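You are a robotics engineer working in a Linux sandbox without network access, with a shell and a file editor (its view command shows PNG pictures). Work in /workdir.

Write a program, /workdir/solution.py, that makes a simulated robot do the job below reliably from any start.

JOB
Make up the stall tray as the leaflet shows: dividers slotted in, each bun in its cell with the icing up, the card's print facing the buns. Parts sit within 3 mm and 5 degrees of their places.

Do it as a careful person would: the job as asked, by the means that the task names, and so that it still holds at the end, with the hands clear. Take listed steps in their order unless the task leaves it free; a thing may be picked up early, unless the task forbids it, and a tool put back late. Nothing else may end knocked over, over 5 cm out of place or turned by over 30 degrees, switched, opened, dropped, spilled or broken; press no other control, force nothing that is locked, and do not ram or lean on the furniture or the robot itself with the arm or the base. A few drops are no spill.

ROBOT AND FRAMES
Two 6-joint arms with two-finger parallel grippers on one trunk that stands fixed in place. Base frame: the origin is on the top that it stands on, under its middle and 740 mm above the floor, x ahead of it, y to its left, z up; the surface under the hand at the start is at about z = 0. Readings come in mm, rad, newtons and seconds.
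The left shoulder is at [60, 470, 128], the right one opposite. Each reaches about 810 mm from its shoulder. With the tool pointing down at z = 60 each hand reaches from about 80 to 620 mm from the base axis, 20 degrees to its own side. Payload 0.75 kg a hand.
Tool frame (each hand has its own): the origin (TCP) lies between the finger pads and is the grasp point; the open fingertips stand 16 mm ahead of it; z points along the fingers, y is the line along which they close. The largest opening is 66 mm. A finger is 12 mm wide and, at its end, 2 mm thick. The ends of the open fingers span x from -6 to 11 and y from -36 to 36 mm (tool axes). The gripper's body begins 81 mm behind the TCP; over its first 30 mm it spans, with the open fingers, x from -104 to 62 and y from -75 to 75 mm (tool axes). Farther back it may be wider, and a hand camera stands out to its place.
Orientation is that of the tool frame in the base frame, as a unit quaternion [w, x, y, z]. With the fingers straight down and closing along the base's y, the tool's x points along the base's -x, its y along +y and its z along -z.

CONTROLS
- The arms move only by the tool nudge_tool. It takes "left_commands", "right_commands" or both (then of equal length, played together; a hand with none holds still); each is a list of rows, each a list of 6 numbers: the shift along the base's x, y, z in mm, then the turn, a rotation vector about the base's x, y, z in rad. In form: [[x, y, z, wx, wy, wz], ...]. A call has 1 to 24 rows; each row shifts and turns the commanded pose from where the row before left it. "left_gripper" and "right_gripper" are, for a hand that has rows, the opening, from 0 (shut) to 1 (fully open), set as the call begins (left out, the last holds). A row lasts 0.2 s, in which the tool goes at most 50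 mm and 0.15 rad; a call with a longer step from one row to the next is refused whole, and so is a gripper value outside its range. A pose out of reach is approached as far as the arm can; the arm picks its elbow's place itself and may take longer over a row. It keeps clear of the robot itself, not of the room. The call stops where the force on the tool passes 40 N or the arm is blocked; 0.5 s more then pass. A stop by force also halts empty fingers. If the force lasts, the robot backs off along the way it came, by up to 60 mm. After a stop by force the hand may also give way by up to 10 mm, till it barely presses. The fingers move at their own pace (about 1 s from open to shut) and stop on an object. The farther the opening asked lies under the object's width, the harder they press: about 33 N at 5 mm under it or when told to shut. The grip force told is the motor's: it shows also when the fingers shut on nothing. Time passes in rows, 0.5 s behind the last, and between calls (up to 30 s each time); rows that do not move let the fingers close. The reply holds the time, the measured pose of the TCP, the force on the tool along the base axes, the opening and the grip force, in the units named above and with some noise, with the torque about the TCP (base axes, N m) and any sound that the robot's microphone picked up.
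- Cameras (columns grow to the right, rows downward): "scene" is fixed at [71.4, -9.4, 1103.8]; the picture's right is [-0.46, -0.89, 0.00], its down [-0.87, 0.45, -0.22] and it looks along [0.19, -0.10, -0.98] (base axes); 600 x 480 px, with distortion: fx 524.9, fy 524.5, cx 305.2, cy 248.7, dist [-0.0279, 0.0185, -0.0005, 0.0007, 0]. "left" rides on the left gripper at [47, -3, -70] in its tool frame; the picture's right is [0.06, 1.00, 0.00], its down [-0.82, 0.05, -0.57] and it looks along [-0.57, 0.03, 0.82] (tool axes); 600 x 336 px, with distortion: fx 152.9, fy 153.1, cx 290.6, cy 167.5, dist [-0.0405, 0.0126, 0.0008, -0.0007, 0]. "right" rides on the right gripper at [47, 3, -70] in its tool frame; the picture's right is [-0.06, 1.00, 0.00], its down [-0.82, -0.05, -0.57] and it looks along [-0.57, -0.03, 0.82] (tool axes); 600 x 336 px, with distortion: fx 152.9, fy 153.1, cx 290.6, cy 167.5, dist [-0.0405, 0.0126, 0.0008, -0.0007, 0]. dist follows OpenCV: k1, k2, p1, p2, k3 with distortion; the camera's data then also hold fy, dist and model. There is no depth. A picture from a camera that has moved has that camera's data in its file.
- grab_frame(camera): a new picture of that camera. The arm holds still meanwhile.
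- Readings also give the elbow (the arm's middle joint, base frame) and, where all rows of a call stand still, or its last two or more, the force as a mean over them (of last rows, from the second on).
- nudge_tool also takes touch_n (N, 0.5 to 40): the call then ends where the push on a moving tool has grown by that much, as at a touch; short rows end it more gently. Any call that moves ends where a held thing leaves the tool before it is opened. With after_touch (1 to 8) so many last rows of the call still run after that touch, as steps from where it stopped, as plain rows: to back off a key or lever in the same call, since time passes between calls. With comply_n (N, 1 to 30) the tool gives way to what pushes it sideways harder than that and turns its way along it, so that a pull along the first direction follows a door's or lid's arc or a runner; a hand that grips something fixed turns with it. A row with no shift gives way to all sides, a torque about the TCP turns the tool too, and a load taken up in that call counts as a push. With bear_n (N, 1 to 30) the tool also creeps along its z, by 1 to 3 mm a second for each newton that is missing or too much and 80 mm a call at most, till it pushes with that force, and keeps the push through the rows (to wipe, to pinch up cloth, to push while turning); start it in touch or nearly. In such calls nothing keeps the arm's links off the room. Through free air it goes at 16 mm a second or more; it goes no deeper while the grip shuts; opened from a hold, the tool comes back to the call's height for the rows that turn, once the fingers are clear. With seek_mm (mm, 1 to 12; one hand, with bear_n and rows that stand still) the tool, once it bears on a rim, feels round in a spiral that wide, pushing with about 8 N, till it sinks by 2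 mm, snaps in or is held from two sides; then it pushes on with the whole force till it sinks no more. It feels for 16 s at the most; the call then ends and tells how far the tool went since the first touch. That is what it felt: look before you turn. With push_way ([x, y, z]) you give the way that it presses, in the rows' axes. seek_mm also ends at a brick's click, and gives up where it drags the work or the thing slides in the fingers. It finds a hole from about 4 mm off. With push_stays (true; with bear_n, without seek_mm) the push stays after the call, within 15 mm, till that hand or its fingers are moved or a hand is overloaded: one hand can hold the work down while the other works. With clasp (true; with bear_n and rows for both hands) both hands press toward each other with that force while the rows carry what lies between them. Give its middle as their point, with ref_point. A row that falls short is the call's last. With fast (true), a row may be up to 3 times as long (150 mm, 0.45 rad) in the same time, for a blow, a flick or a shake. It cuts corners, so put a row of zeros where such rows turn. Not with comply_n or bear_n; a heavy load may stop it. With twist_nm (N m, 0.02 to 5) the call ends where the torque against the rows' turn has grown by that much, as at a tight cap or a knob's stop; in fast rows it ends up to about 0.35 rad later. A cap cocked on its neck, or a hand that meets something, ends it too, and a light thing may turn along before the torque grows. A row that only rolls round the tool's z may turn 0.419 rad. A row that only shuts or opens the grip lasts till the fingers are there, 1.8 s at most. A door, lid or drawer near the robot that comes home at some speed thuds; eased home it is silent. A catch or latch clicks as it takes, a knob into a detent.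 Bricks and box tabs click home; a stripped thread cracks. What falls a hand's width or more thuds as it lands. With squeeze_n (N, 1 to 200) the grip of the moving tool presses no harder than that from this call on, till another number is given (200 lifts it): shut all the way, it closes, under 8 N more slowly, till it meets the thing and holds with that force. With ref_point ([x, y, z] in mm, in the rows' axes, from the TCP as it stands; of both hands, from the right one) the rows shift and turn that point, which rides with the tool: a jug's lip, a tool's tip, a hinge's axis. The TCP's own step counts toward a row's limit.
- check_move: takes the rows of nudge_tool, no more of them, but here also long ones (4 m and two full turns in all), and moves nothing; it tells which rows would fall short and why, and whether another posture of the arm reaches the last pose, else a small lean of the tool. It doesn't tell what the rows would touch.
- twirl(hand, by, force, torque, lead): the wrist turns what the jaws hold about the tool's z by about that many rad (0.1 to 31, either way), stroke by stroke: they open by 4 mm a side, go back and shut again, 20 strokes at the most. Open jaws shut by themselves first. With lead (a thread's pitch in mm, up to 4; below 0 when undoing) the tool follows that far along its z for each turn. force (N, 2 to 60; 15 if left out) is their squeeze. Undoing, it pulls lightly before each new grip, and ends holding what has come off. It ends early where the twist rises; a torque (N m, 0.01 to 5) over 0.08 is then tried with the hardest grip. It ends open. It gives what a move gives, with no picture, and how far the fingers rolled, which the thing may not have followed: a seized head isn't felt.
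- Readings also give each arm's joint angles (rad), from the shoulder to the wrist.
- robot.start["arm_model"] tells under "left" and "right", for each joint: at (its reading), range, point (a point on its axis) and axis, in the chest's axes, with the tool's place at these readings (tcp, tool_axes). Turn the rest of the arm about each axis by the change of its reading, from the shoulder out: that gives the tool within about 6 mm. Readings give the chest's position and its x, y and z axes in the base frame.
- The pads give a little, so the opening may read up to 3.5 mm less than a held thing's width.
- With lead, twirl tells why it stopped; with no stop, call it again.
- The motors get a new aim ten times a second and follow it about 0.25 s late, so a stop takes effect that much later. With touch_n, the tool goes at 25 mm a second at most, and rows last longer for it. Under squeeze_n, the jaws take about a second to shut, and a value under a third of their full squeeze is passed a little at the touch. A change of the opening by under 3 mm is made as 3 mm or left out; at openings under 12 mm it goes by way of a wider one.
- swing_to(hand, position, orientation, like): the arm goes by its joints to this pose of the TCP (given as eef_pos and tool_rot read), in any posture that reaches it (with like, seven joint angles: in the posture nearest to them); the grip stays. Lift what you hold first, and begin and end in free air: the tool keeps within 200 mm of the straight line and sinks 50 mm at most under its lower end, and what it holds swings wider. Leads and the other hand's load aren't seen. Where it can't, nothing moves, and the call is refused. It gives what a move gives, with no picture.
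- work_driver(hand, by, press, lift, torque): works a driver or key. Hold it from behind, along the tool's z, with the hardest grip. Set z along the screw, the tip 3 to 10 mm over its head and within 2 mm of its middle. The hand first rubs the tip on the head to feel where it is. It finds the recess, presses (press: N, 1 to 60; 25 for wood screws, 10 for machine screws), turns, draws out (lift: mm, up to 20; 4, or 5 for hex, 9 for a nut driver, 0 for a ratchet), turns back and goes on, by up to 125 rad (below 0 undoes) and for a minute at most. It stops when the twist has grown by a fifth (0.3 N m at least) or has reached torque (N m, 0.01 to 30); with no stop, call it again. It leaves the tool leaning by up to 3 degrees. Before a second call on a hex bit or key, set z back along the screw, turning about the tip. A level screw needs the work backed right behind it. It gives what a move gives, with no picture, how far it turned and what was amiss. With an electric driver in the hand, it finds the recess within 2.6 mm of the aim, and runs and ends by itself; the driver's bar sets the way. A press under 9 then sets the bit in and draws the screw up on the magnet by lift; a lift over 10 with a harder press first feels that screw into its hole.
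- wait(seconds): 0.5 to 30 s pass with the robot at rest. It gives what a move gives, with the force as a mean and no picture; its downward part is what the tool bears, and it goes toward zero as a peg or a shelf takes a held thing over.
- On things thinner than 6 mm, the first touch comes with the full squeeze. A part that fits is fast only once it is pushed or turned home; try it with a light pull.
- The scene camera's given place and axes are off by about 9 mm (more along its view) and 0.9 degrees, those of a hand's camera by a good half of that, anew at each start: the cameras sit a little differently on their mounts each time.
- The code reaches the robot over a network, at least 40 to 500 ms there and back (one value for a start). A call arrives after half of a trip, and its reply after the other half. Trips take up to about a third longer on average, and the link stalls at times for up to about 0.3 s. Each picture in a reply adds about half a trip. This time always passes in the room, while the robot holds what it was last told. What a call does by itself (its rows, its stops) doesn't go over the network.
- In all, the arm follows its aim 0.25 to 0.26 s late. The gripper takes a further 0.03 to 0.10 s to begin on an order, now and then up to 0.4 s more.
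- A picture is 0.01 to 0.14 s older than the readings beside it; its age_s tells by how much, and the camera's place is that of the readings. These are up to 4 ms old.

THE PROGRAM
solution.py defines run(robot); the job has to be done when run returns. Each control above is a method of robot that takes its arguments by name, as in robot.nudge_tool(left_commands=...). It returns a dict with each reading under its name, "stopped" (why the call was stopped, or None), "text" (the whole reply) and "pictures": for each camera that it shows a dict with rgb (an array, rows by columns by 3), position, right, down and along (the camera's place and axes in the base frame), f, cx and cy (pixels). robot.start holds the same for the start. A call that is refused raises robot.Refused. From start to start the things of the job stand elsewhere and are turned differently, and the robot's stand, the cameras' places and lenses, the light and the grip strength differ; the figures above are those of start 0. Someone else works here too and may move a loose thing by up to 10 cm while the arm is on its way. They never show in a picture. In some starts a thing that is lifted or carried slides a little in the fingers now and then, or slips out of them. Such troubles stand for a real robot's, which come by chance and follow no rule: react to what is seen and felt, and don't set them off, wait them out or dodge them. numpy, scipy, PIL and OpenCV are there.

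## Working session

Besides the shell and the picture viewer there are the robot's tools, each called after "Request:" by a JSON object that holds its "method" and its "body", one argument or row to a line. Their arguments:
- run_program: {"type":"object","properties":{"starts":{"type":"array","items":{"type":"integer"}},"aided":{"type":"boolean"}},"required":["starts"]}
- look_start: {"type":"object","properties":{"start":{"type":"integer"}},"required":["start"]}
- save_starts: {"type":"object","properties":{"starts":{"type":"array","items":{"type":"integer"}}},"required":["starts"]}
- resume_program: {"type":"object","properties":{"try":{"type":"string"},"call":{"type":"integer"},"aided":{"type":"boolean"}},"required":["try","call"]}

Start 0 reads:
time: 0.0
left_eef_pos: [289.2, 21.5, 214.0]
left_tool_rot: [-0.003, 0.001, 1.0, 0.007]
left_wrist_force: [0.6, -0.9, 0.7]
left_moment: [0.02, 0.03, 0.01]
left_opening: 66.0
left_gripper_force: 0.1
left_joint angles: [1.098, 0.583, 0.0, 0.761, 0.002, 1.815, 1.096]
left_elbow: [157.9, 278.9, 346.0]
right_eef_pos: [314.4, -276.6, 309.0]
right_tool_rot: [-0.003, 0.0, 1.0, -0.004]
right_wrist_force: [-0.8, -0.2, -0.2]
right_moment: [0.05, -0.03, 0.0]
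right_opening: 66.0
right_gripper_force: 0.1
right_joint angles: [0.651, -0.093, 0.0, 1.407, 0.0, 1.84, 0.649]
right_elbow: [85.2, -450.8, 432.0]
chest position: [-0.0, 0.0, 128.1]
chest axes: [[1.0, -0.0002, 0.0], [0.0002, 1.0, 0.0], [0.0, 0.0, 1.0]]
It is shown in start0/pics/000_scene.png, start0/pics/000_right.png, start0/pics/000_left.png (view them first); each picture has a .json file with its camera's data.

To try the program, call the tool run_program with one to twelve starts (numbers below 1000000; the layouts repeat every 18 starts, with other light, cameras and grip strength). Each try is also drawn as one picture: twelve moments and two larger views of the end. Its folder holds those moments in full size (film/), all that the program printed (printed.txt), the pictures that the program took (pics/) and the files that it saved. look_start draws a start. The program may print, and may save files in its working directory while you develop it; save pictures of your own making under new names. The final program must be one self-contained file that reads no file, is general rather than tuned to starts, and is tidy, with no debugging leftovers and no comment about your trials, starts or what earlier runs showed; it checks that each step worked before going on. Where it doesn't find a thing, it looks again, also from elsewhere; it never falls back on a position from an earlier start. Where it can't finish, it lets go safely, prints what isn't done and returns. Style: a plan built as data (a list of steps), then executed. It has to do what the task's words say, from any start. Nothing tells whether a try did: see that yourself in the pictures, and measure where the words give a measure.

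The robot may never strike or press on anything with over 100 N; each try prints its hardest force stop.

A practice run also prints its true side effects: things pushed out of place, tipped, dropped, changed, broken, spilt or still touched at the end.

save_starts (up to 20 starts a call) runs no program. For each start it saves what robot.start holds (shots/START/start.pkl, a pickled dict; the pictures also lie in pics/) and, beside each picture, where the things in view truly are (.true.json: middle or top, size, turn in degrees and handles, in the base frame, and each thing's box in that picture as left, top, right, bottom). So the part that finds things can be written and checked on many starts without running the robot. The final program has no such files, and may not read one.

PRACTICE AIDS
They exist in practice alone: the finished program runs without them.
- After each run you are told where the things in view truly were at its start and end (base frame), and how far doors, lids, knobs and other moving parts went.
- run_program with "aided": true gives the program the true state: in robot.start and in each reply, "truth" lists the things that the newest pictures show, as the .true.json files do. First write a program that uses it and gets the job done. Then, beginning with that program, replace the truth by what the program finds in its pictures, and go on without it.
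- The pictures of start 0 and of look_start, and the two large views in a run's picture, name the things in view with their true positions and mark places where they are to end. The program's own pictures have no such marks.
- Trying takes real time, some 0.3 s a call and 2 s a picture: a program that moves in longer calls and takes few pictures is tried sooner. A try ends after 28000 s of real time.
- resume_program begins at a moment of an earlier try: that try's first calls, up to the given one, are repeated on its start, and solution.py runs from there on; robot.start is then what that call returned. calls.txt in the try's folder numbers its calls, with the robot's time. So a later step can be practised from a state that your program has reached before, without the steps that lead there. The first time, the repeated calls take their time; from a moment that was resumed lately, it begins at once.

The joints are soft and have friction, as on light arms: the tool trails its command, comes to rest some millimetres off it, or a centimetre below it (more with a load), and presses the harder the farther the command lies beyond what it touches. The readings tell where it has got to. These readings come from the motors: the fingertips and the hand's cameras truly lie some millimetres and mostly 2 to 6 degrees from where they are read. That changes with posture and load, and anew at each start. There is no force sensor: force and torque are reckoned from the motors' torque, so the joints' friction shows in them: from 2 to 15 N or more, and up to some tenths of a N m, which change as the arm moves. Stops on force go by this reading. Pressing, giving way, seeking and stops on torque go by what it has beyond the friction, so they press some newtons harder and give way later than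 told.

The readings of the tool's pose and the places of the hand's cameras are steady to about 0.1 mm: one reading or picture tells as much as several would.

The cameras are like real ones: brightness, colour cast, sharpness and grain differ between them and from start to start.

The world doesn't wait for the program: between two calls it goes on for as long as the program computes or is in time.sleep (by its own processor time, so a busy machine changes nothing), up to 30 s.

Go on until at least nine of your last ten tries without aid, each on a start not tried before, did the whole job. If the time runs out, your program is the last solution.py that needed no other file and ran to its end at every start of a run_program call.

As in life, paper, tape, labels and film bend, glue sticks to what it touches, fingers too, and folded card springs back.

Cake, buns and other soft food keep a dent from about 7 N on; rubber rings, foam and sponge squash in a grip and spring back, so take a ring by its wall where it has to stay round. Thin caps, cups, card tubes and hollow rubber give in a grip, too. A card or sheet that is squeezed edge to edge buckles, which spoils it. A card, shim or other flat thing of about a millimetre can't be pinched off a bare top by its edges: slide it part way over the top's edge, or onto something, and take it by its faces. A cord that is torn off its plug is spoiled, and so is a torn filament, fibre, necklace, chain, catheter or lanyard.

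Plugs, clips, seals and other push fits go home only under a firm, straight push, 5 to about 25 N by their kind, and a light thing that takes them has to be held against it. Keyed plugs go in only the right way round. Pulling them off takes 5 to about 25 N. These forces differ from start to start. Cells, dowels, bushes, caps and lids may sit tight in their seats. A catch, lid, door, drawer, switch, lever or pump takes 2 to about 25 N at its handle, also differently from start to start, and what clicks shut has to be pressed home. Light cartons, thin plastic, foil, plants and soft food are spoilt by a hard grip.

```bash
cd /workdir; ls -laR . | head -50; cat start0/pics/*.json; nproc; free -g; python3 -V
```

```text
.:
total 16
drwxr-xr-x  4 agent agent 4096 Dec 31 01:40 .
drwxr-xr-x 22 root  root  4096 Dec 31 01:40 ..
drwxr-xr-x  2 agent agent 4096 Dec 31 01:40 pics
drwxr-xr-x  3 agent agent 4096 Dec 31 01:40 start0

./pics:
total 8
drwxr-xr-x 2 agent agent 4096 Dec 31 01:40 .
drwxr-xr-x 4 agent agent 4096 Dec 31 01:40 ..

./start0:
total 12
drwxr-xr-x 3 agent agent 4096 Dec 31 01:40 .
drwxr-xr-x 4 agent agent 4096 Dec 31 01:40 ..
drwxr-xr-x 2 agent agent 4096 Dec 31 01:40 pics

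./start0/pics:
total 1044
drwxr-xr-x 2 agent agent   4096 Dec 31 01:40 .
drwxr-xr-x 3 agent agent   4096 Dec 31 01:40 ..
-rw-r--r-- 1 agent agent    270 Jan  1  1970 000_left.json
-rw-r--r-- 1 agent agent 268491 Jan  1  1970 000_left.png
-rw-r--r-- 1 agent agent    277 Jan  1  1970 000_right.json
-rw-r--r-- 1 agent agent 302096 Jan  1  1970 000_right.png
-rw-r--r-- 1 agent agent    274 Jan  1  1970 000_scene.json
-rw-r--r-- 1 agent agent 471859 Jan  1  1970 000_scene.png
{"position": [242.8, 18.1, 284.3], "right": [-0.0577, 0.9982, 0.0136], "down": [0.821, 0.0397, 0.5695], "along": [0.568, 0.044, -0.8219], "f": 152.9, "cx": 290.6, "cy": 167.5, "fy": 153.1, "dist": [-0.0405, 0.0126, 0.0008, -0.0007, 0], "model": "radial", "age_s": 0.117}{"position": [268.7, -272.9, 379.4], "right": [0.0598, 0.9982, -0.0076], "down": [0.8209, -0.0448, 0.5693], "along": [0.5679, -0.0404, -0.8221], "f": 152.9, "cx": 290.6, "cy": 167.5, "fy": 153.1, "dist": [-0.0405, 0.0126, 0.0008, -0.0007, 0], "model": "radial", "age_s": 0.123}{"position": [71.4, -9.4, 1103.8], "right": [-0.4595, -0.8882, 0.0], "down": [-0.8673, 0.4487, -0.2157], "along": [0.1915, -0.0991, -0.9765], "f": 524.9, "cx": 305.2, "cy": 248.7, "fy": 524.5, "dist": [-0.0279, 0.0185, -0.0005, 0.0007, 0], "model": "radial", "age_s": 0.117}2
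               total        used        free      shared  buff/cache   available
Mem:               3           0           3           0           0           3
Swap:              0           0           0
Python 3.13.15
```

View /workdir/start0/pics/000_scene.png

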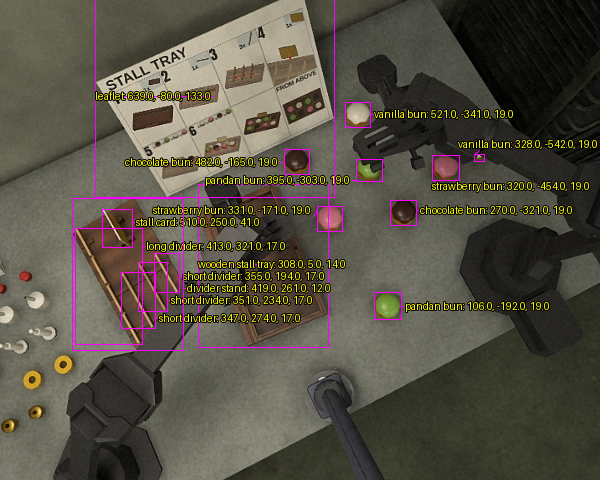

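View /workdir/start0/pics/000_right.png

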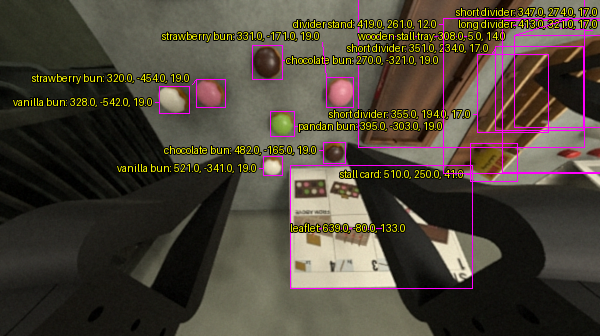

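View /workdir/start0/pics/000_left.png

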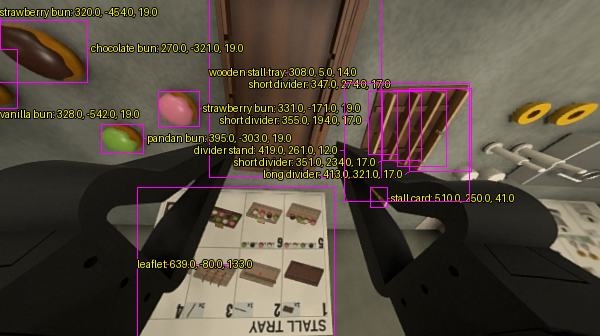

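Request:
{"method": "save_starts", "body": {
  "starts": [0,1,2,3,4,5,6,7,8,9,10,11,12,13,14,15,16,17]
}}

```text
shots/0: start.pkl, pics/000_scene.true.json, pics/000_right.true.json, pics/000_left.true.json
shots/1: start.pkl, pics/000_scene.true.json, pics/000_right.true.json, pics/000_left.true.json
shots/2: start.pkl, pics/000_scene.true.json, pics/000_right.true.json, pics/000_left.true.json
shots/3: start.pkl, pics/000_scene.true.json, pics/000_right.true.json, pics/000_left.true.json
shots/4: start.pkl, pics/000_scene.true.json, pics/000_right.true.json, pics/000_left.true.json
shots/5: start.pkl, pics/000_scene.true.json, pics/000_right.true.json, pics/000_left.true.json
shots/6: start.pkl, pics/000_scene.true.json, pics/000_right.true.json, pics/000_left.true.json
shots/7: start.pkl, pics/000_scene.true.json, pics/000_right.true.json, pics/000_left.true.json
shots/8: start.pkl, pics/000_scene.true.json, pics/000_right.true.json, pics/000_left.true.json
shots/9: start.pkl, pics/000_scene.true.json, pics/000_right.true.json, pics/000_left.true.json
shots/10: start.pkl, pics/000_scene.true.json, pics/000_right.true.json, pics/000_left.true.json
shots/11: start.pkl, pics/000_scene.true.json, pics/000_right.true.json, pics/000_left.true.json
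shots/12: start.pkl, pics/000_scene.true.json, pics/000_right.true.json, pics/000_left.true.json
shots/13: start.pkl, pics/000_scene.true.json, pics/000_right.true.json, pics/000_left.true.json
shots/14: start.pkl, pics/000_scene.true.json, pics/000_right.true.json, pics/000_left.true.json
shots/15: start.pkl, pics/000_scene.true.json, pics/000_right.true.json, pics/000_left.true.json
shots/16: start.pkl, pics/000_scene.true.json, pics/000_right.true.json, pics/000_left.true.json
shots/17: start.pkl, pics/000_scene.true.json, pics/000_right.true.json, pics/000_left.true.json
```

```bash
cd /workdir; ls shots/0 shots/0/pics; cat shots/0/pics/000_scene.true.json; echo; python3 -c "
import pickle
s=pickle.load(open('shots/0/start.pkl','rb'))
for k,v in s.items():
    if k=='pictures':
        for c,p in v.items(): print(c,{a:(b if a!='rgb' else b.shape) for a,b in p.items()})
    else: print(k,repr(v))
"; pip list 2>/dev/null
```

```text
shots/0:
pics
start.pkl

shots/0/pics:
000_left.json
000_left.png
000_left.true.json
000_right.json
000_right.png
000_right.true.json
000_scene.json
000_scene.png
000_scene.true.json
{"time_s": 0.0, "things": [{"name": "wooden stall tray", "centre": [308.0, 5.0, 14.0], "size": [307.0, 179.0, 28.0], "yaw": -4.0, "tilt": 0, "foot_top_z": [0.0, 28.0], "box": [198, 184, 328, 347]}, {"name": "long divider", "centre": [413.0, 321.0, 17.0], "size": [292.0, 5.0, 22.0], "yaw": 6.0, "tilt": 0, "foot_top_z": [6.0, 28.0], "box": [75, 228, 142, 344]}, {"name": "short divider", "centre": [347.0, 274.0, 17.0], "size": [148.0, 5.0, 22.0], "yaw": 6.0, "tilt": 0, "foot_top_z": [6.0, 28.0], "box": [121, 272, 155, 328]}, {"name": "short divider", "centre": [351.0, 234.0, 17.0], "size": [148.0, 5.0, 22.0], "yaw": 6.0, "tilt": 0, "foot_top_z": [6.0, 28.0], "box":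 [138, 262, 167, 311]}, {"name": "short divider", "centre": [355.0, 194.0, 17.0], "size": [148.0, 5.0, 22.0], "yaw": 6.0, "tilt": 0, "foot_top_z": [6.0, 28.0], "box": [154, 253, 179, 292]}, {"name": "stall card", "centre": [510.0, 250.0, 41.0], "size": [80.0, 3.0, 70.0], "yaw": 6.0, "tilt": 0, "foot_top_z": [6.0, 76.0], "box": [102, 209, 132, 247]}, {"name": "strawberry bun", "centre": [320.0, -454.0, 19.0], "size": [56.0, 56.0, 38.0], "yaw": -5.0, "tilt": 0, "foot_top_z": [0.0, 38.0], "box": [432, 155, 459, 180]}, {"name": "vanilla bun", "centre": [328.0, -542.0, 19.0], "size": [56.0, 56.0, 38.0], "yaw": 99.0, "tilt": 0, "foot_top_z": [0.0, 38.0], "box": [474, 154, 484, 161]}, {"name": "pandan bun", "centre": [106.0, -192.0, 19.0], "size": [56.0, 56.0, 38.0], "yaw": -151.0, "tilt": 0, "foot_top_z": [0.0, 38.0], "box": [374, 292, 401, 319]}, {"name": "chocolate bun", "centre": [482.0, -165.0, 19.0], "size": [56.0, 56.0, 38.0], "yaw": -102.0, "tilt": 0, "foot_top_z": [0.0, 38.0], "box": [284, 149, 309, 174]}, {"name": "pandan bun", "centre": [395.0, -303.0, 19.0], "size": [56.0, 56.0, 38.0], "yaw": -165.0, "tilt": 0, "foot_top_z": [0.0, 38.0], "box": [356, 159, 382, 181]}, {"name": "chocolate bun", "centre": [270.0, -321.0, 19.0], "size": [56.0, 56.0, 38.0], "yaw": 11.0, "tilt": 0, "foot_top_z": [0.0, 38.0], "box": [390, 200, 416, 225]}, {"name": "strawberry bun", "centre": [331.0, -171.0, 19.0], "size": [56.0, 56.0, 38.0], "yaw": -109.0, "tilt": 0, "foot_top_z": [0.0, 38.0], "box": [317, 206, 342, 231]}, {"name": "vanilla bun", "centre": [521.0, -341.0, 19.0], "size": [56.0, 56.0, 38.0], "yaw": -104.0, "tilt": 0, "foot_top_z": [0.0, 38.0], "box": [345, 102, 370, 127]}, {"name": "divider stand", "centre": [419.0, 261.0, 12.0], "size": [156.0, 300.0, 24.0], "yaw": -84.0, "tilt":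 0, "foot_top_z": [0.0, 24.0], "box": [72, 198, 183, 350]}, {"name": "leaflet", "centre": [639.0, -80.0, 133.0], "size": [420.0, 193.0, 265.0], "yaw": -90.0, "tilt": 0, "foot_top_z": [0.0, 265.0], "box": [95, -2, 334, 197]}]}
stopped None
text 'time: 0.0\nleft_eef_pos: [289.2, 21.5, 214.0]\nleft_tool_rot: [-0.003, 0.001, 1.0, 0.007]\nleft_wrist_force: [0.6, -0.9, 0.7]\nleft_moment: [0.02, 0.03, 0.01]\nleft_opening: 66.0\nleft_gripper_force: 0.1\nleft_joint angles: [1.098, 0.583, 0.0, 0.761, 0.002, 1.815, 1.096]\nleft_elbow: [157.9, 278.9, 346.0]\nright_eef_pos: [314.4, -276.6, 309.0]\nright_tool_rot: [-0.003, 0.0, 1.0, -0.004]\nright_wrist_force: [-0.8, -0.2, -0.2]\nright_moment: [0.05, -0.03, 0.0]\nright_opening: 66.0\nright_gripper_force: 0.1\nright_joint angles: [0.651, -0.093, 0.0, 1.407, 0.0, 1.84, 0.649]\nright_elbow: [85.2, -450.8, 432.0]\nchest position: [-0.0, 0.0, 128.1]\nchest axes: [[1.0, -0.0002, 0.0], [0.0002, 1.0, 0.0], [0.0, 0.0, 1.0]]'
time 0.0
left_eef_pos [289.2, 21.5, 214.0]
left_tool_rot [-0.003, 0.001, 1.0, 0.007]
left_wrist_force [0.6, -0.9, 0.7]
left_moment [0.02, 0.03, 0.01]
left_opening 66.0
left_gripper_force 0.1
left_joint angles [1.098, 0.583, 0.0, 0.761, 0.002, 1.815, 1.096]
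left_elbow [157.9, 278.9, 346.0]
right_eef_pos [314.4, -276.6, 309.0]
right_tool_rot [-0.003, 0.0, 1.0, -0.004]
right_wrist_force [-0.8, -0.2, -0.2]
right_moment [0.05, -0.03, 0.0]
right_opening 66.0
right_gripper_force 0.1
right_joint angles [0.651, -0.093, 0.0, 1.407, 0.0, 1.84, 0.649]
right_elbow [85.2, -450.8, 432.0]
chest position [-0.0, 0.0, 128.1]
chest axes [[1.0, -0.0002, 0.0], [0.0002, 1.0, 0.0], [0.0, 0.0, 1.0]]
scene {'position': array([  71.4,   -9.4, 1103.8]), 'right': array([-0.4595, -0.8882,  0.    ]), 'down': array([-0.8673,  0.4487, -0.2157]), 'along': array([ 0.1915, -0.0991, -0.9765]), 'f': 524.9, 'cx': 305.2, 'cy': 248.7, 'fy': 524.5, 'dist': array([-0.0279,  0.0185, -0.0005,  0.0007,  0.    ]), 'model': 'radial', 'age_s': 0.117, 'rgb': (480, 600, 3)}
right {'position': array([ 268.7, -272.9,  379.4]), 'right': array([ 0.0598,  0.9982, -0.0076]), 'down': array([ 0.8209, -0.0448,  0.5693]), 'along': array([ 0.5679, -0.0404, -0.8221]), 'f': 152.9, 'cx': 290.6, 'cy': 167.5, 'fy': 153.1, 'dist': array([-0.0405,  0.0126,  0.0008, -0.0007,  0.    ]), 'model': 'radial', 'age_s': 0.123, 'rgb': (336, 600, 3)}
left {'position': array([242.8,  18.1, 284.3]), 'right': array([-0.0577,  0.9982,  0.0136]), 'down': array([0.821 , 0.0397, 0.5695]), 'along': array([ 0.568 ,  0.044 , -0.8219]), 'f': 152.9, 'cx': 290.6, 'cy': 167.5, 'fy': 153.1, 'dist': array([-0.0405,  0.0126,  0.0008, -0.0007,  0.    ]), 'model': 'radial', 'age_s': 0.117, 'rgb': (336, 600, 3)}
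arm_model {'left': {'at': [1.09799, 0.58224, 0.0, 0.76044, 0.00105, 1.81479, 1.09572], 'range': [[-3.05433, 3.05433], [-1.81514, 1.22173], [0.0, 0.0], [0.03491, 3.10669], [-3.05433, 3.05433], [-1.8326, 2.19911], [-3.05433, 3.05433]], 'point': [[60.0, 470.0, -48.0], [60.0, 470.0, 0.0], [60.0, 470.0, 0.0], [157.8, 278.8, 217.9], [246.5, 105.4, 263.1], [290.9, 18.7, 285.7], [290.0, 20.1, 181.0]], 'axis': [[0.0, 0.0, -1.0], [0.8903, 0.4554, 0.0], [0.0, 0.0, 0.0], [0.8903, 0.4554, 0.0], [-0.4436, 0.8672, -0.2262], [0.8904, 0.4552, -0.0011], [0.0082, -0.0137, 0.9999]], 'slides': [False, False, False, False, False, False, False], 'tcp': [289.3, 21.4, 86.0], 'tool_axes': [[-1.0, 0.0017, 0.0074], [0.0018, 0.9999, 0.0137], [-0.0074, 0.0137, -0.9999]]}, 'right': {'at': [0.65066, -0.09268, 0.0, 1.40604, -0.0007, 1.83905, 0.64926], 'range': [[-3.05433, 3.05433], [-1.81514, 1.22173], [0.0, 0.0], [0.03491, 3.10669], [-3.05433, 3.05433], [-1.8326, 2.19911], [-3.05433, 3.05433]], 'point': [[60.0, -470.0, -48.0], [60.0, -470.0, 0.0], [60.0, -470.0, 0.0], [85.1, -450.9, 304.3], [239.0, -333.8, 355.2], [315.9, -275.2, 380.6], [315.1, -275.9, 275.9]], 'axis': [[0.0, 0.0, 1.0], [-0.6057, 0.7957, 0.0], [0.0, 0.0, 0.0], [-0.6057, 0.7957, 0.0], [0.7695, 0.5857, 0.2546], [-0.6055, 0.7958, -0.0006], [-0.0082, -0.007, -0.9999]], 'slides': [False, False, False, False, False, False, False], 'tcp': [314.4, -276.6, 180.9], 'tool_axes': [[-1.0, -0.0003, 0.0074], [-0.0004, 1.0, -0.007], [-0.0074, -0.007, -0.9999]]}}
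```

```bash
cd /workdir; mkdir -p v; python3 -c "
import cv2
im=cv2.imread('shots/0/pics/000_scene.png')
cv2.imwrite('v/a.png',cv2.resize(im,None,fx=2.5,fy=2.5,interpolation=cv2.INTER_CUBIC))
"
```

```text
(no output)
```

View /workdir/v/a.png

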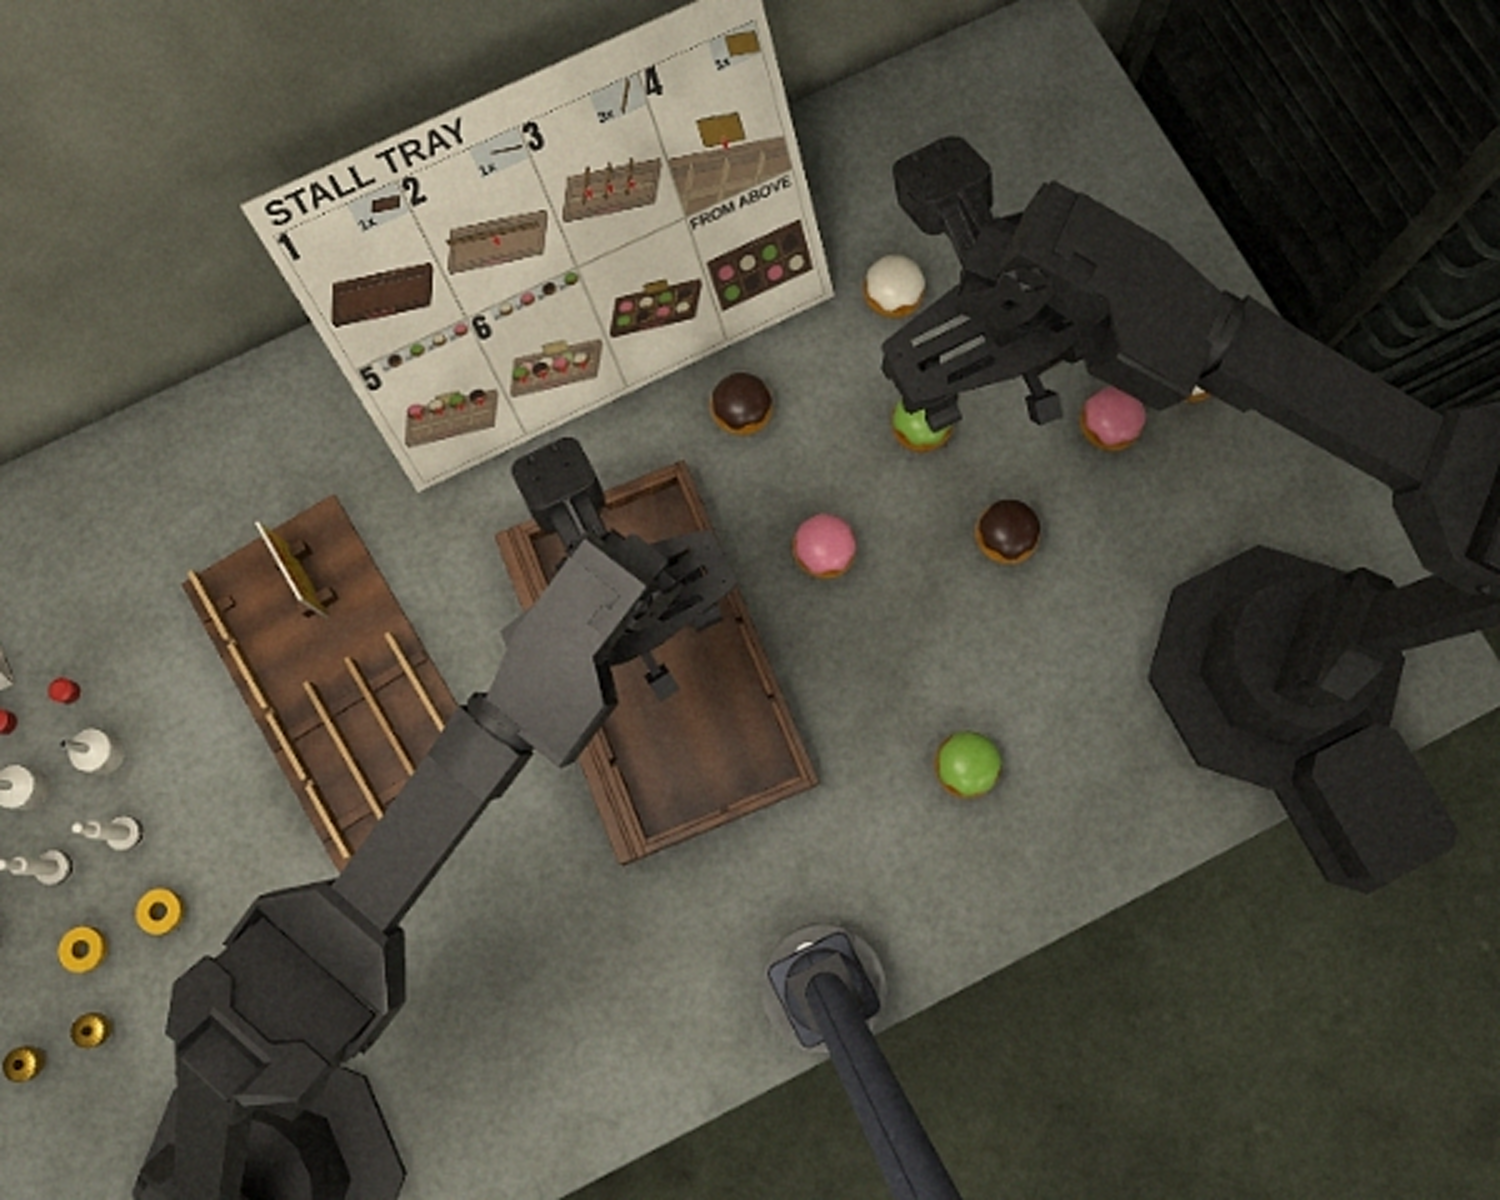

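```bash
cd /workdir; python3 -c "
import cv2,numpy as np
for g in range(3):
    ims=[cv2.imread(f'shots/{g*6+i}/pics/000_scene.png') for i in range(6)]
    cv2.imwrite(f'v/m{g}.png',np.vstack([np.hstack(ims[:3]),np.hstack(ims[3:])]))
import json,pickle
for i in range(18):
    s=pickle.load(open(f'shots/{i}/start.pkl','rb'))
    th={}
    for c in ['scene','left','right']:
        for t in json.load(open(f'shots/{i}/pics/000_{c}.true.json'))['things']:
            th[(t['name'],tuple(t['centre']))]=t
    print('---',i,s['left_eef_pos'],s['right_eef_pos'],s['pictures']['scene']['position'],s['pictures']['scene']['f'],s['pictures']['left']['f'],s['arm_model']['left']['point'][1],s['chest position'])
    print('; '.join(f\"{t['name']} {[int(a) for a in t['centre']]} {int(t['yaw'])}\"+(f\" {t['size']}\" if 'tray' in t['name'] else '') for t in th.values() if 'bun' not in t['name']))
    print('   ',' '.join(f\"{t['name'][:4]}{[int(a) for a in t['centre'][:2]]}\"+('T%d'%t['tilt'] if t['tilt'] else '') for t in th.values() if 'bun' in t['name']))
"
```

```text
--- 0 [289.2, 21.5, 214.0] [314.4, -276.6, 309.0] [  71.4   -9.4 1103.8] 524.9 152.9 [60.0, 470.0, 0.0] [-0.0, 0.0, 128.1]
wooden stall tray [308, 5, 14] -4 [307.0, 179.0, 28.0]; long divider [413, 321, 17] 6; short divider [347, 274, 17] 6; short divider [351, 234, 17] 6; short divider [355, 194, 17] 6; stall card [510, 250, 41] 6; divider stand [419, 261, 12] -84; leaflet [639, -80, 133] -90
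    stra[320, -454] vani[328, -542] pand[106, -192] choc[482, -165] pand[395, -303] choc[270, -321] stra[331, -171] vani[521, -341]
--- 1 [283.8, 61.0, 267.4] [275.6, -222.8, 310.9] [ -39.6 -218.3 1083.6] 497.7 152.9 [60.0, 470.0, 0.0] [0.0, -0.1, 128.0]
wooden stall tray [355, 31, 14] 179 [307.0, 179.0, 28.0]; long divider [301, 312, 17] -10; short divider [225, 285, 17] -10; short divider [217, 246, 17] -10; short divider [210, 207, 17] -10; stall card [375, 218, 41] -10; divider stand [290, 253, 12] -100; leaflet [638, -32, 133] -89
    stra[530, -394] vani[208, -442] pand[391, -255] choc[142, -205] pand[261, -228] choc[336, -476] stra[357, -162] vani[481, -301]
--- 2 [350.8, 53.2, 213.6] [282.4, -214.1, 307.1] [-529.7  822.3 1352.3] 641.0 152.9 [60.0, 470.0, 0.0] [0.1, -0.1, 128.2]
wooden stall tray [330, 16, 14] -89 [307.0, 179.0, 28.0]; long divider [386, 347, 17] 3; short divider [319, 303, 17] 3; short divider [321, 263, 17] 3; short divider [323, 223, 17] 3; stall card [481, 272, 41] 3; leaflet [562, -45, 133] -89; divider stand [390, 287, 12] -87
    stra[528, -371] vani[129, -38] pand[243, -257] choc[385, -307] pand[324, -415] choc[195, -384] stra[381, -221] vani[56, -170]
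--- 3 [340.4, 98.5, 214.3] [311.1, -170.3, 280.8] [  79.4 -171.8 1134.3] 550.9 152.9 [60.0, 470.0, 0.0] [0.1, 0.1, 127.9]
wooden stall tray [425, 56, 14] -87 [307.0, 179.0, 28.0]; long divider [431, 418, 17] -8; short divider [356, 387, 17] -8; short divider [351, 348, 17] -8; short divider [345, 308, 17] -8; stall card [509, 326, 41] -8; leaflet [636, 33, 133] -89; divider stand [423, 358, 12] -98
    stra[436, -354] vani[470, -217] pand[270, -292] choc[159, 11] pand[609, -274] choc[401, -456] stra[355, -176] vani[206, -101]
--- 4 [337.1, 109.5, 214.5] [290.4, -203.4, 280.9] [  85.1   44.7 1059.1] 494.0 152.9 [60.0, 470.0, 0.0] [-0.1, 0.1, 127.9]
wooden stall tray [387, 62, 14] -87 [307.0, 179.0, 28.0]; long divider [362, 403, 17] 0; short divider [292, 363, 17] 0; short divider [292, 323, 17] 0; short divider [292, 283, 17] 0; stall card [452, 324, 41] 0; divider stand [362, 343, 12] -90; leaflet [620, 21, 133] -86
    stra[332, -322] vani[490, -357] pand[628, -274] choc[282, -200] pand[139, -319] choc[219, 12] stra[370, -202] vani[496, -270]
--- 5 [342.4, 91.8, 215.3] [364.9, -205.0, 216.9] [-154.1   63.4 1427.8] 641.0 152.9 [60.0, 470.0, 0.0] [0.3, 0.0, 128.2]
wooden stall tray [263, 45, 14] 179 [307.0, 179.0, 28.0]; long divider [487, 365, 17] 4; short divider [421, 319, 17] 4; short divider [424, 279, 17] 4; short divider [427, 239, 17] 4; stall card [583, 292, 41] 4; leaflet [626, -40, 133] -91; divider stand [492, 305, 12] -86
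    stra[441, -255] vani[505, -384] pand[223, -145] choc[460, -104] pand[520, -494] choc[261, -420] stra[350, -398] vani[264, -271]
--- 6 [396.7, 470.4, 298.0] [260.9, -399.7, 302.0] [  22.3  148.1 1143.4] 418.2 152.9 [60.0, 470.0, 0.0] [0.1, 0.2, 127.9]
wooden stall tray [294, -130, 14] -167 [307.0, 179.0, 28.0]; long divider [391, 212, 17] 7; short divider [326, 164, 17] 7; short divider [331, 124, 17] 7; short divider [335, 85, 17] 7; stall card [490, 143, 41] 7; piston [375, 440, 44] -90; nozzle [450, 440, 34] -90
    stra[446, -555] vani[325, -469] pand[251, -340] choc[218, -456] pand[160, -627] choc[274, -647] stra[449, -360] vani[635, -445]
--- 7 [333.8, 118.3, 214.4] [318.1, -156.2, 276.7] [ -10.3  -87.8 1112.6] 506.4 152.9 [60.0, 470.0, 0.0] [-0.0, 0.2, 128.0]
wooden stall tray [412, 57, 14] -90 [307.0, 179.0, 28.0]; long divider [346, 424, 17] 6; short divider [280, 377, 17] 6; short divider [285, 338, 17] 6; short divider [289, 298, 17] 6; stall card [444, 354, 41] 6; leaflet [631, 49, 133] -88; divider stand [352, 365, 12] -84
    stra[510, -427] vani[515, -299] pand[110, -200] choc[282, -206] pand[367, -184] choc[467, -208] stra[209, 114] vani[231, 28]
--- 8 [289.8, 7.9, 213.4] [427.9, -376.9, 245.5] [-506.8 -833.5  938.5] 641.0 152.9 [60.0, 470.0, 0.0] [0.1, 0.2, 128.0]
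wooden stall tray [378, -19, 14] -93 [307.0, 179.0, 28.0]; long divider [269, 303, 17] 3; short divider [201, 259, 17] 3; short divider [203, 219, 17] 3; short divider [205, 179, 17] 3; stall card [363, 228, 41] 3; divider stand [272, 243, 12] -87; leaflet [589, -30, 133] -90
    stra[369, -514] vani[131, -248] pand[195, -160] choc[173, -31] pand[519, -312] choc[268, -300] stra[245, -405] vani[372, -253]
--- 9 [397.1, 469.8, 275.8] [405.1, -415.1, 280.6] [  11.5 -121.1 1134.7] 425.7 152.9 [60.0, 470.0, 0.0] [0.0, -0.1, 128.1]
wooden stall tray [367, -43, 14] -82 [307.0, 179.0, 28.0]; long divider [417, 325, 17] -15; short divider [339, 305, 17] -15; short divider [328, 266, 17] -15; short divider [318, 228, 17] -15; stall card [483, 224, 41] -15; nozzle [400, 470, 34] -90; piston [325, 475, 44] -90
    stra[282, -486] vani[402, -267] pand[76, -161] choc[133, -43] pand[526, -377] choc[181, -218] stra[386, -422] vani[281, -269]
--- 10 [395.9, 469.7, 205.0] [330.4, -467.3, 314.5] [ -76.9  -13.1 1168.1] 467.5 152.9 [60.0, 470.0, 0.0] [0.1, -0.0, 128.1]
wooden stall tray [394, -138, 14] -83 [307.0, 179.0, 28.0]; long divider [492, 219, 17] -13; short divider [415, 196, 17] -13; short divider [406, 157, 17] -13; short divider [397, 118, 17] -13; stall card [562, 121, 41] -13; piston [375, 440, 44] -90; nozzle [450, 440, 34] -90
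    stra[561, -567] vani[328, -429] pand[235, -351] choc[224, -468] pand[451, -463] choc[155, -606] stra[414, -368] vani[169, -156]
--- 11 [373.3, 189.2, 215.2] [364.5, -205.8, 215.6] [  85.9  -24.2 1143.8] 420.8 152.9 [60.0, 470.0, 0.0] [-0.1, 0.1, 128.0]
wooden stall tray [427, 40, 14] -92 [307.0, 179.0, 28.0]; long divider [371, 374, 17] -1; short divider [300, 336, 17] -1; short divider [299, 296, 17] -1; short divider [299, 256, 17] -1; stall card [459, 292, 41] -1; divider stand [370, 314, 12] -91; leaflet [648, 34, 133] -91
    stra[74, -156] vani[253, 148] pand[423, -247] choc[622, -262] pand[455, -162] choc[85, -274] stra[163, -11] vani[474, -336]
--- 12 [322.3, 147.0, 215.2] [341.0, -96.4, 239.3] [  24.9 -173.  1161. ] 479.6 152.9 [60.0, 470.0, 0.0] [-0.1, 0.0, 128.1]
wooden stall tray [400, 73, 14] -87 [307.0, 179.0, 28.0]; long divider [392, 428, 17] -13; short divider [315, 404, 17] -13; short divider [306, 365, 17] -13; short divider [297, 326, 17] -13; stall card [462, 330, 41] -13; divider stand [379, 369, 12] -103; leaflet [639, 20, 133] -90
    stra[428, -462] vani[509, -392] pand[281, -338] choc[119, -47] pand[291, -149] choc[441, -172] stra[246, 114] vani[391, -305]
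--- 13 [375.2, 185.4, 216.0] [337.9, -107.1, 215.6] [  76.9 -114.1 1104.5] 462.2 152.9 [60.0, 470.0, 0.0] [-0.2, -0.0, 127.9]
wooden stall tray [406, 35, 14] 87 [307.0, 179.0, 28.0]; long divider [343, 414, 17] -6; short divider [269, 381, 17] -6; short divider [265, 342, 17] -6; short divider [261, 302, 17] -6; stall card [424, 325, 41] -6; divider stand [336, 354, 12] -96; leaflet [644, 59, 133] -91
    stra[408, -423] vani[578, -227] pand[275, -178] choc[170, 166] pand[446, -317] choc[168, -255] stra[238, 28] vani[390, -227]
--- 14 [287.7, 39.1, 261.9] [396.0, -326.1, 236.3] [-325.3 -126.5 1400.2] 641.0 152.9 [60.0, 470.0, 0.0] [-0.1, -0.0, 127.9]
wooden stall tray [428, -33, 14] -89 [307.0, 179.0, 28.0]; long divider [340, 374, 17] 0; short divider [270, 333, 17] 0; short divider [271, 293, 17] 0; short divider [271, 253, 17] 0; stall card [431, 294, 41] 0; divider stand [341, 314, 12] -90; leaflet [645, -36, 133] -91
    stra[435, -451] vani[248, -232] pand[169, -46] choc[96, -214] pand[474, -368] choc[229, -420] stra[347, -293] vani[493, -261]
--- 15 [283.7, 61.0, 268.0] [364.2, -206.2, 216.0] [ -25.5 -115.  1115.1] 528.4 152.9 [60.0, 470.0, 0.0] [-0.1, 0.0, 128.0]
wooden stall tray [341, 74, 14] -9 [307.0, 179.0, 28.0]; long divider [385, 391, 17] 0; short divider [315, 351, 17] 0; short divider [315, 311, 17] 0; short divider [315, 271, 17] 0; stall card [475, 310, 41] 0; leaflet [642, -4, 133] -92; divider stand [385, 331, 12] -90
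    stra[327, -128] vani[471, -154] pand[340, -329] choc[241, -430] pand[347, -229] choc[406, -466] stra[463, -334] vani[214, -176]
--- 16 [328.4, 133.6, 235.1] [367.6, -198.8, 214.9] [-7.8500e+01  7.0000e-01  1.0863e+03] 632.6 152.9 [60.0, 470.0, 0.0] [0.1, 0.0, 127.9]
wooden stall tray [412, 58, 14] -83 [307.0, 179.0, 28.0]; long divider [447, 410, 17] 5; short divider [381, 364, 17] 5; short divider [384, 324, 17] 5; short divider [388, 284, 17] 5; stall card [544, 338, 41] 5; divider stand [452, 350, 12] -85; leaflet [639, 20, 133] -90
    stra[475, -327] vani[482, -166] pand[294, -230] choc[198, 83] pand[254, -48] choc[188, -316] stra[320, -374] vani[387, -177]
--- 17 [351.0, 50.0, 213.5] [366.1, -334.4, 260.5] [ 26.  467.6 932.8] 475.2 152.9 [60.0, 470.0, 0.0] [-0.1, -0.1, 127.9]
wooden stall tray [385, 13, 14] -89 [307.0, 179.0, 28.0]; long divider [400, 386, 17] -2; short divider [329, 348, 17] -2; short divider [327, 308, 17] -2; short divider [326, 268, 17] -2; stall card [487, 303, 41] -2; leaflet [629, -59, 133] -88; divider stand [398, 326, 12] -92
    stra[267, -337] vani[470, -334] pand[472, -201] choc[365, -358] pand[570, -373] choc[419, -472] stra[389, -207] vani[252, -464]
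```

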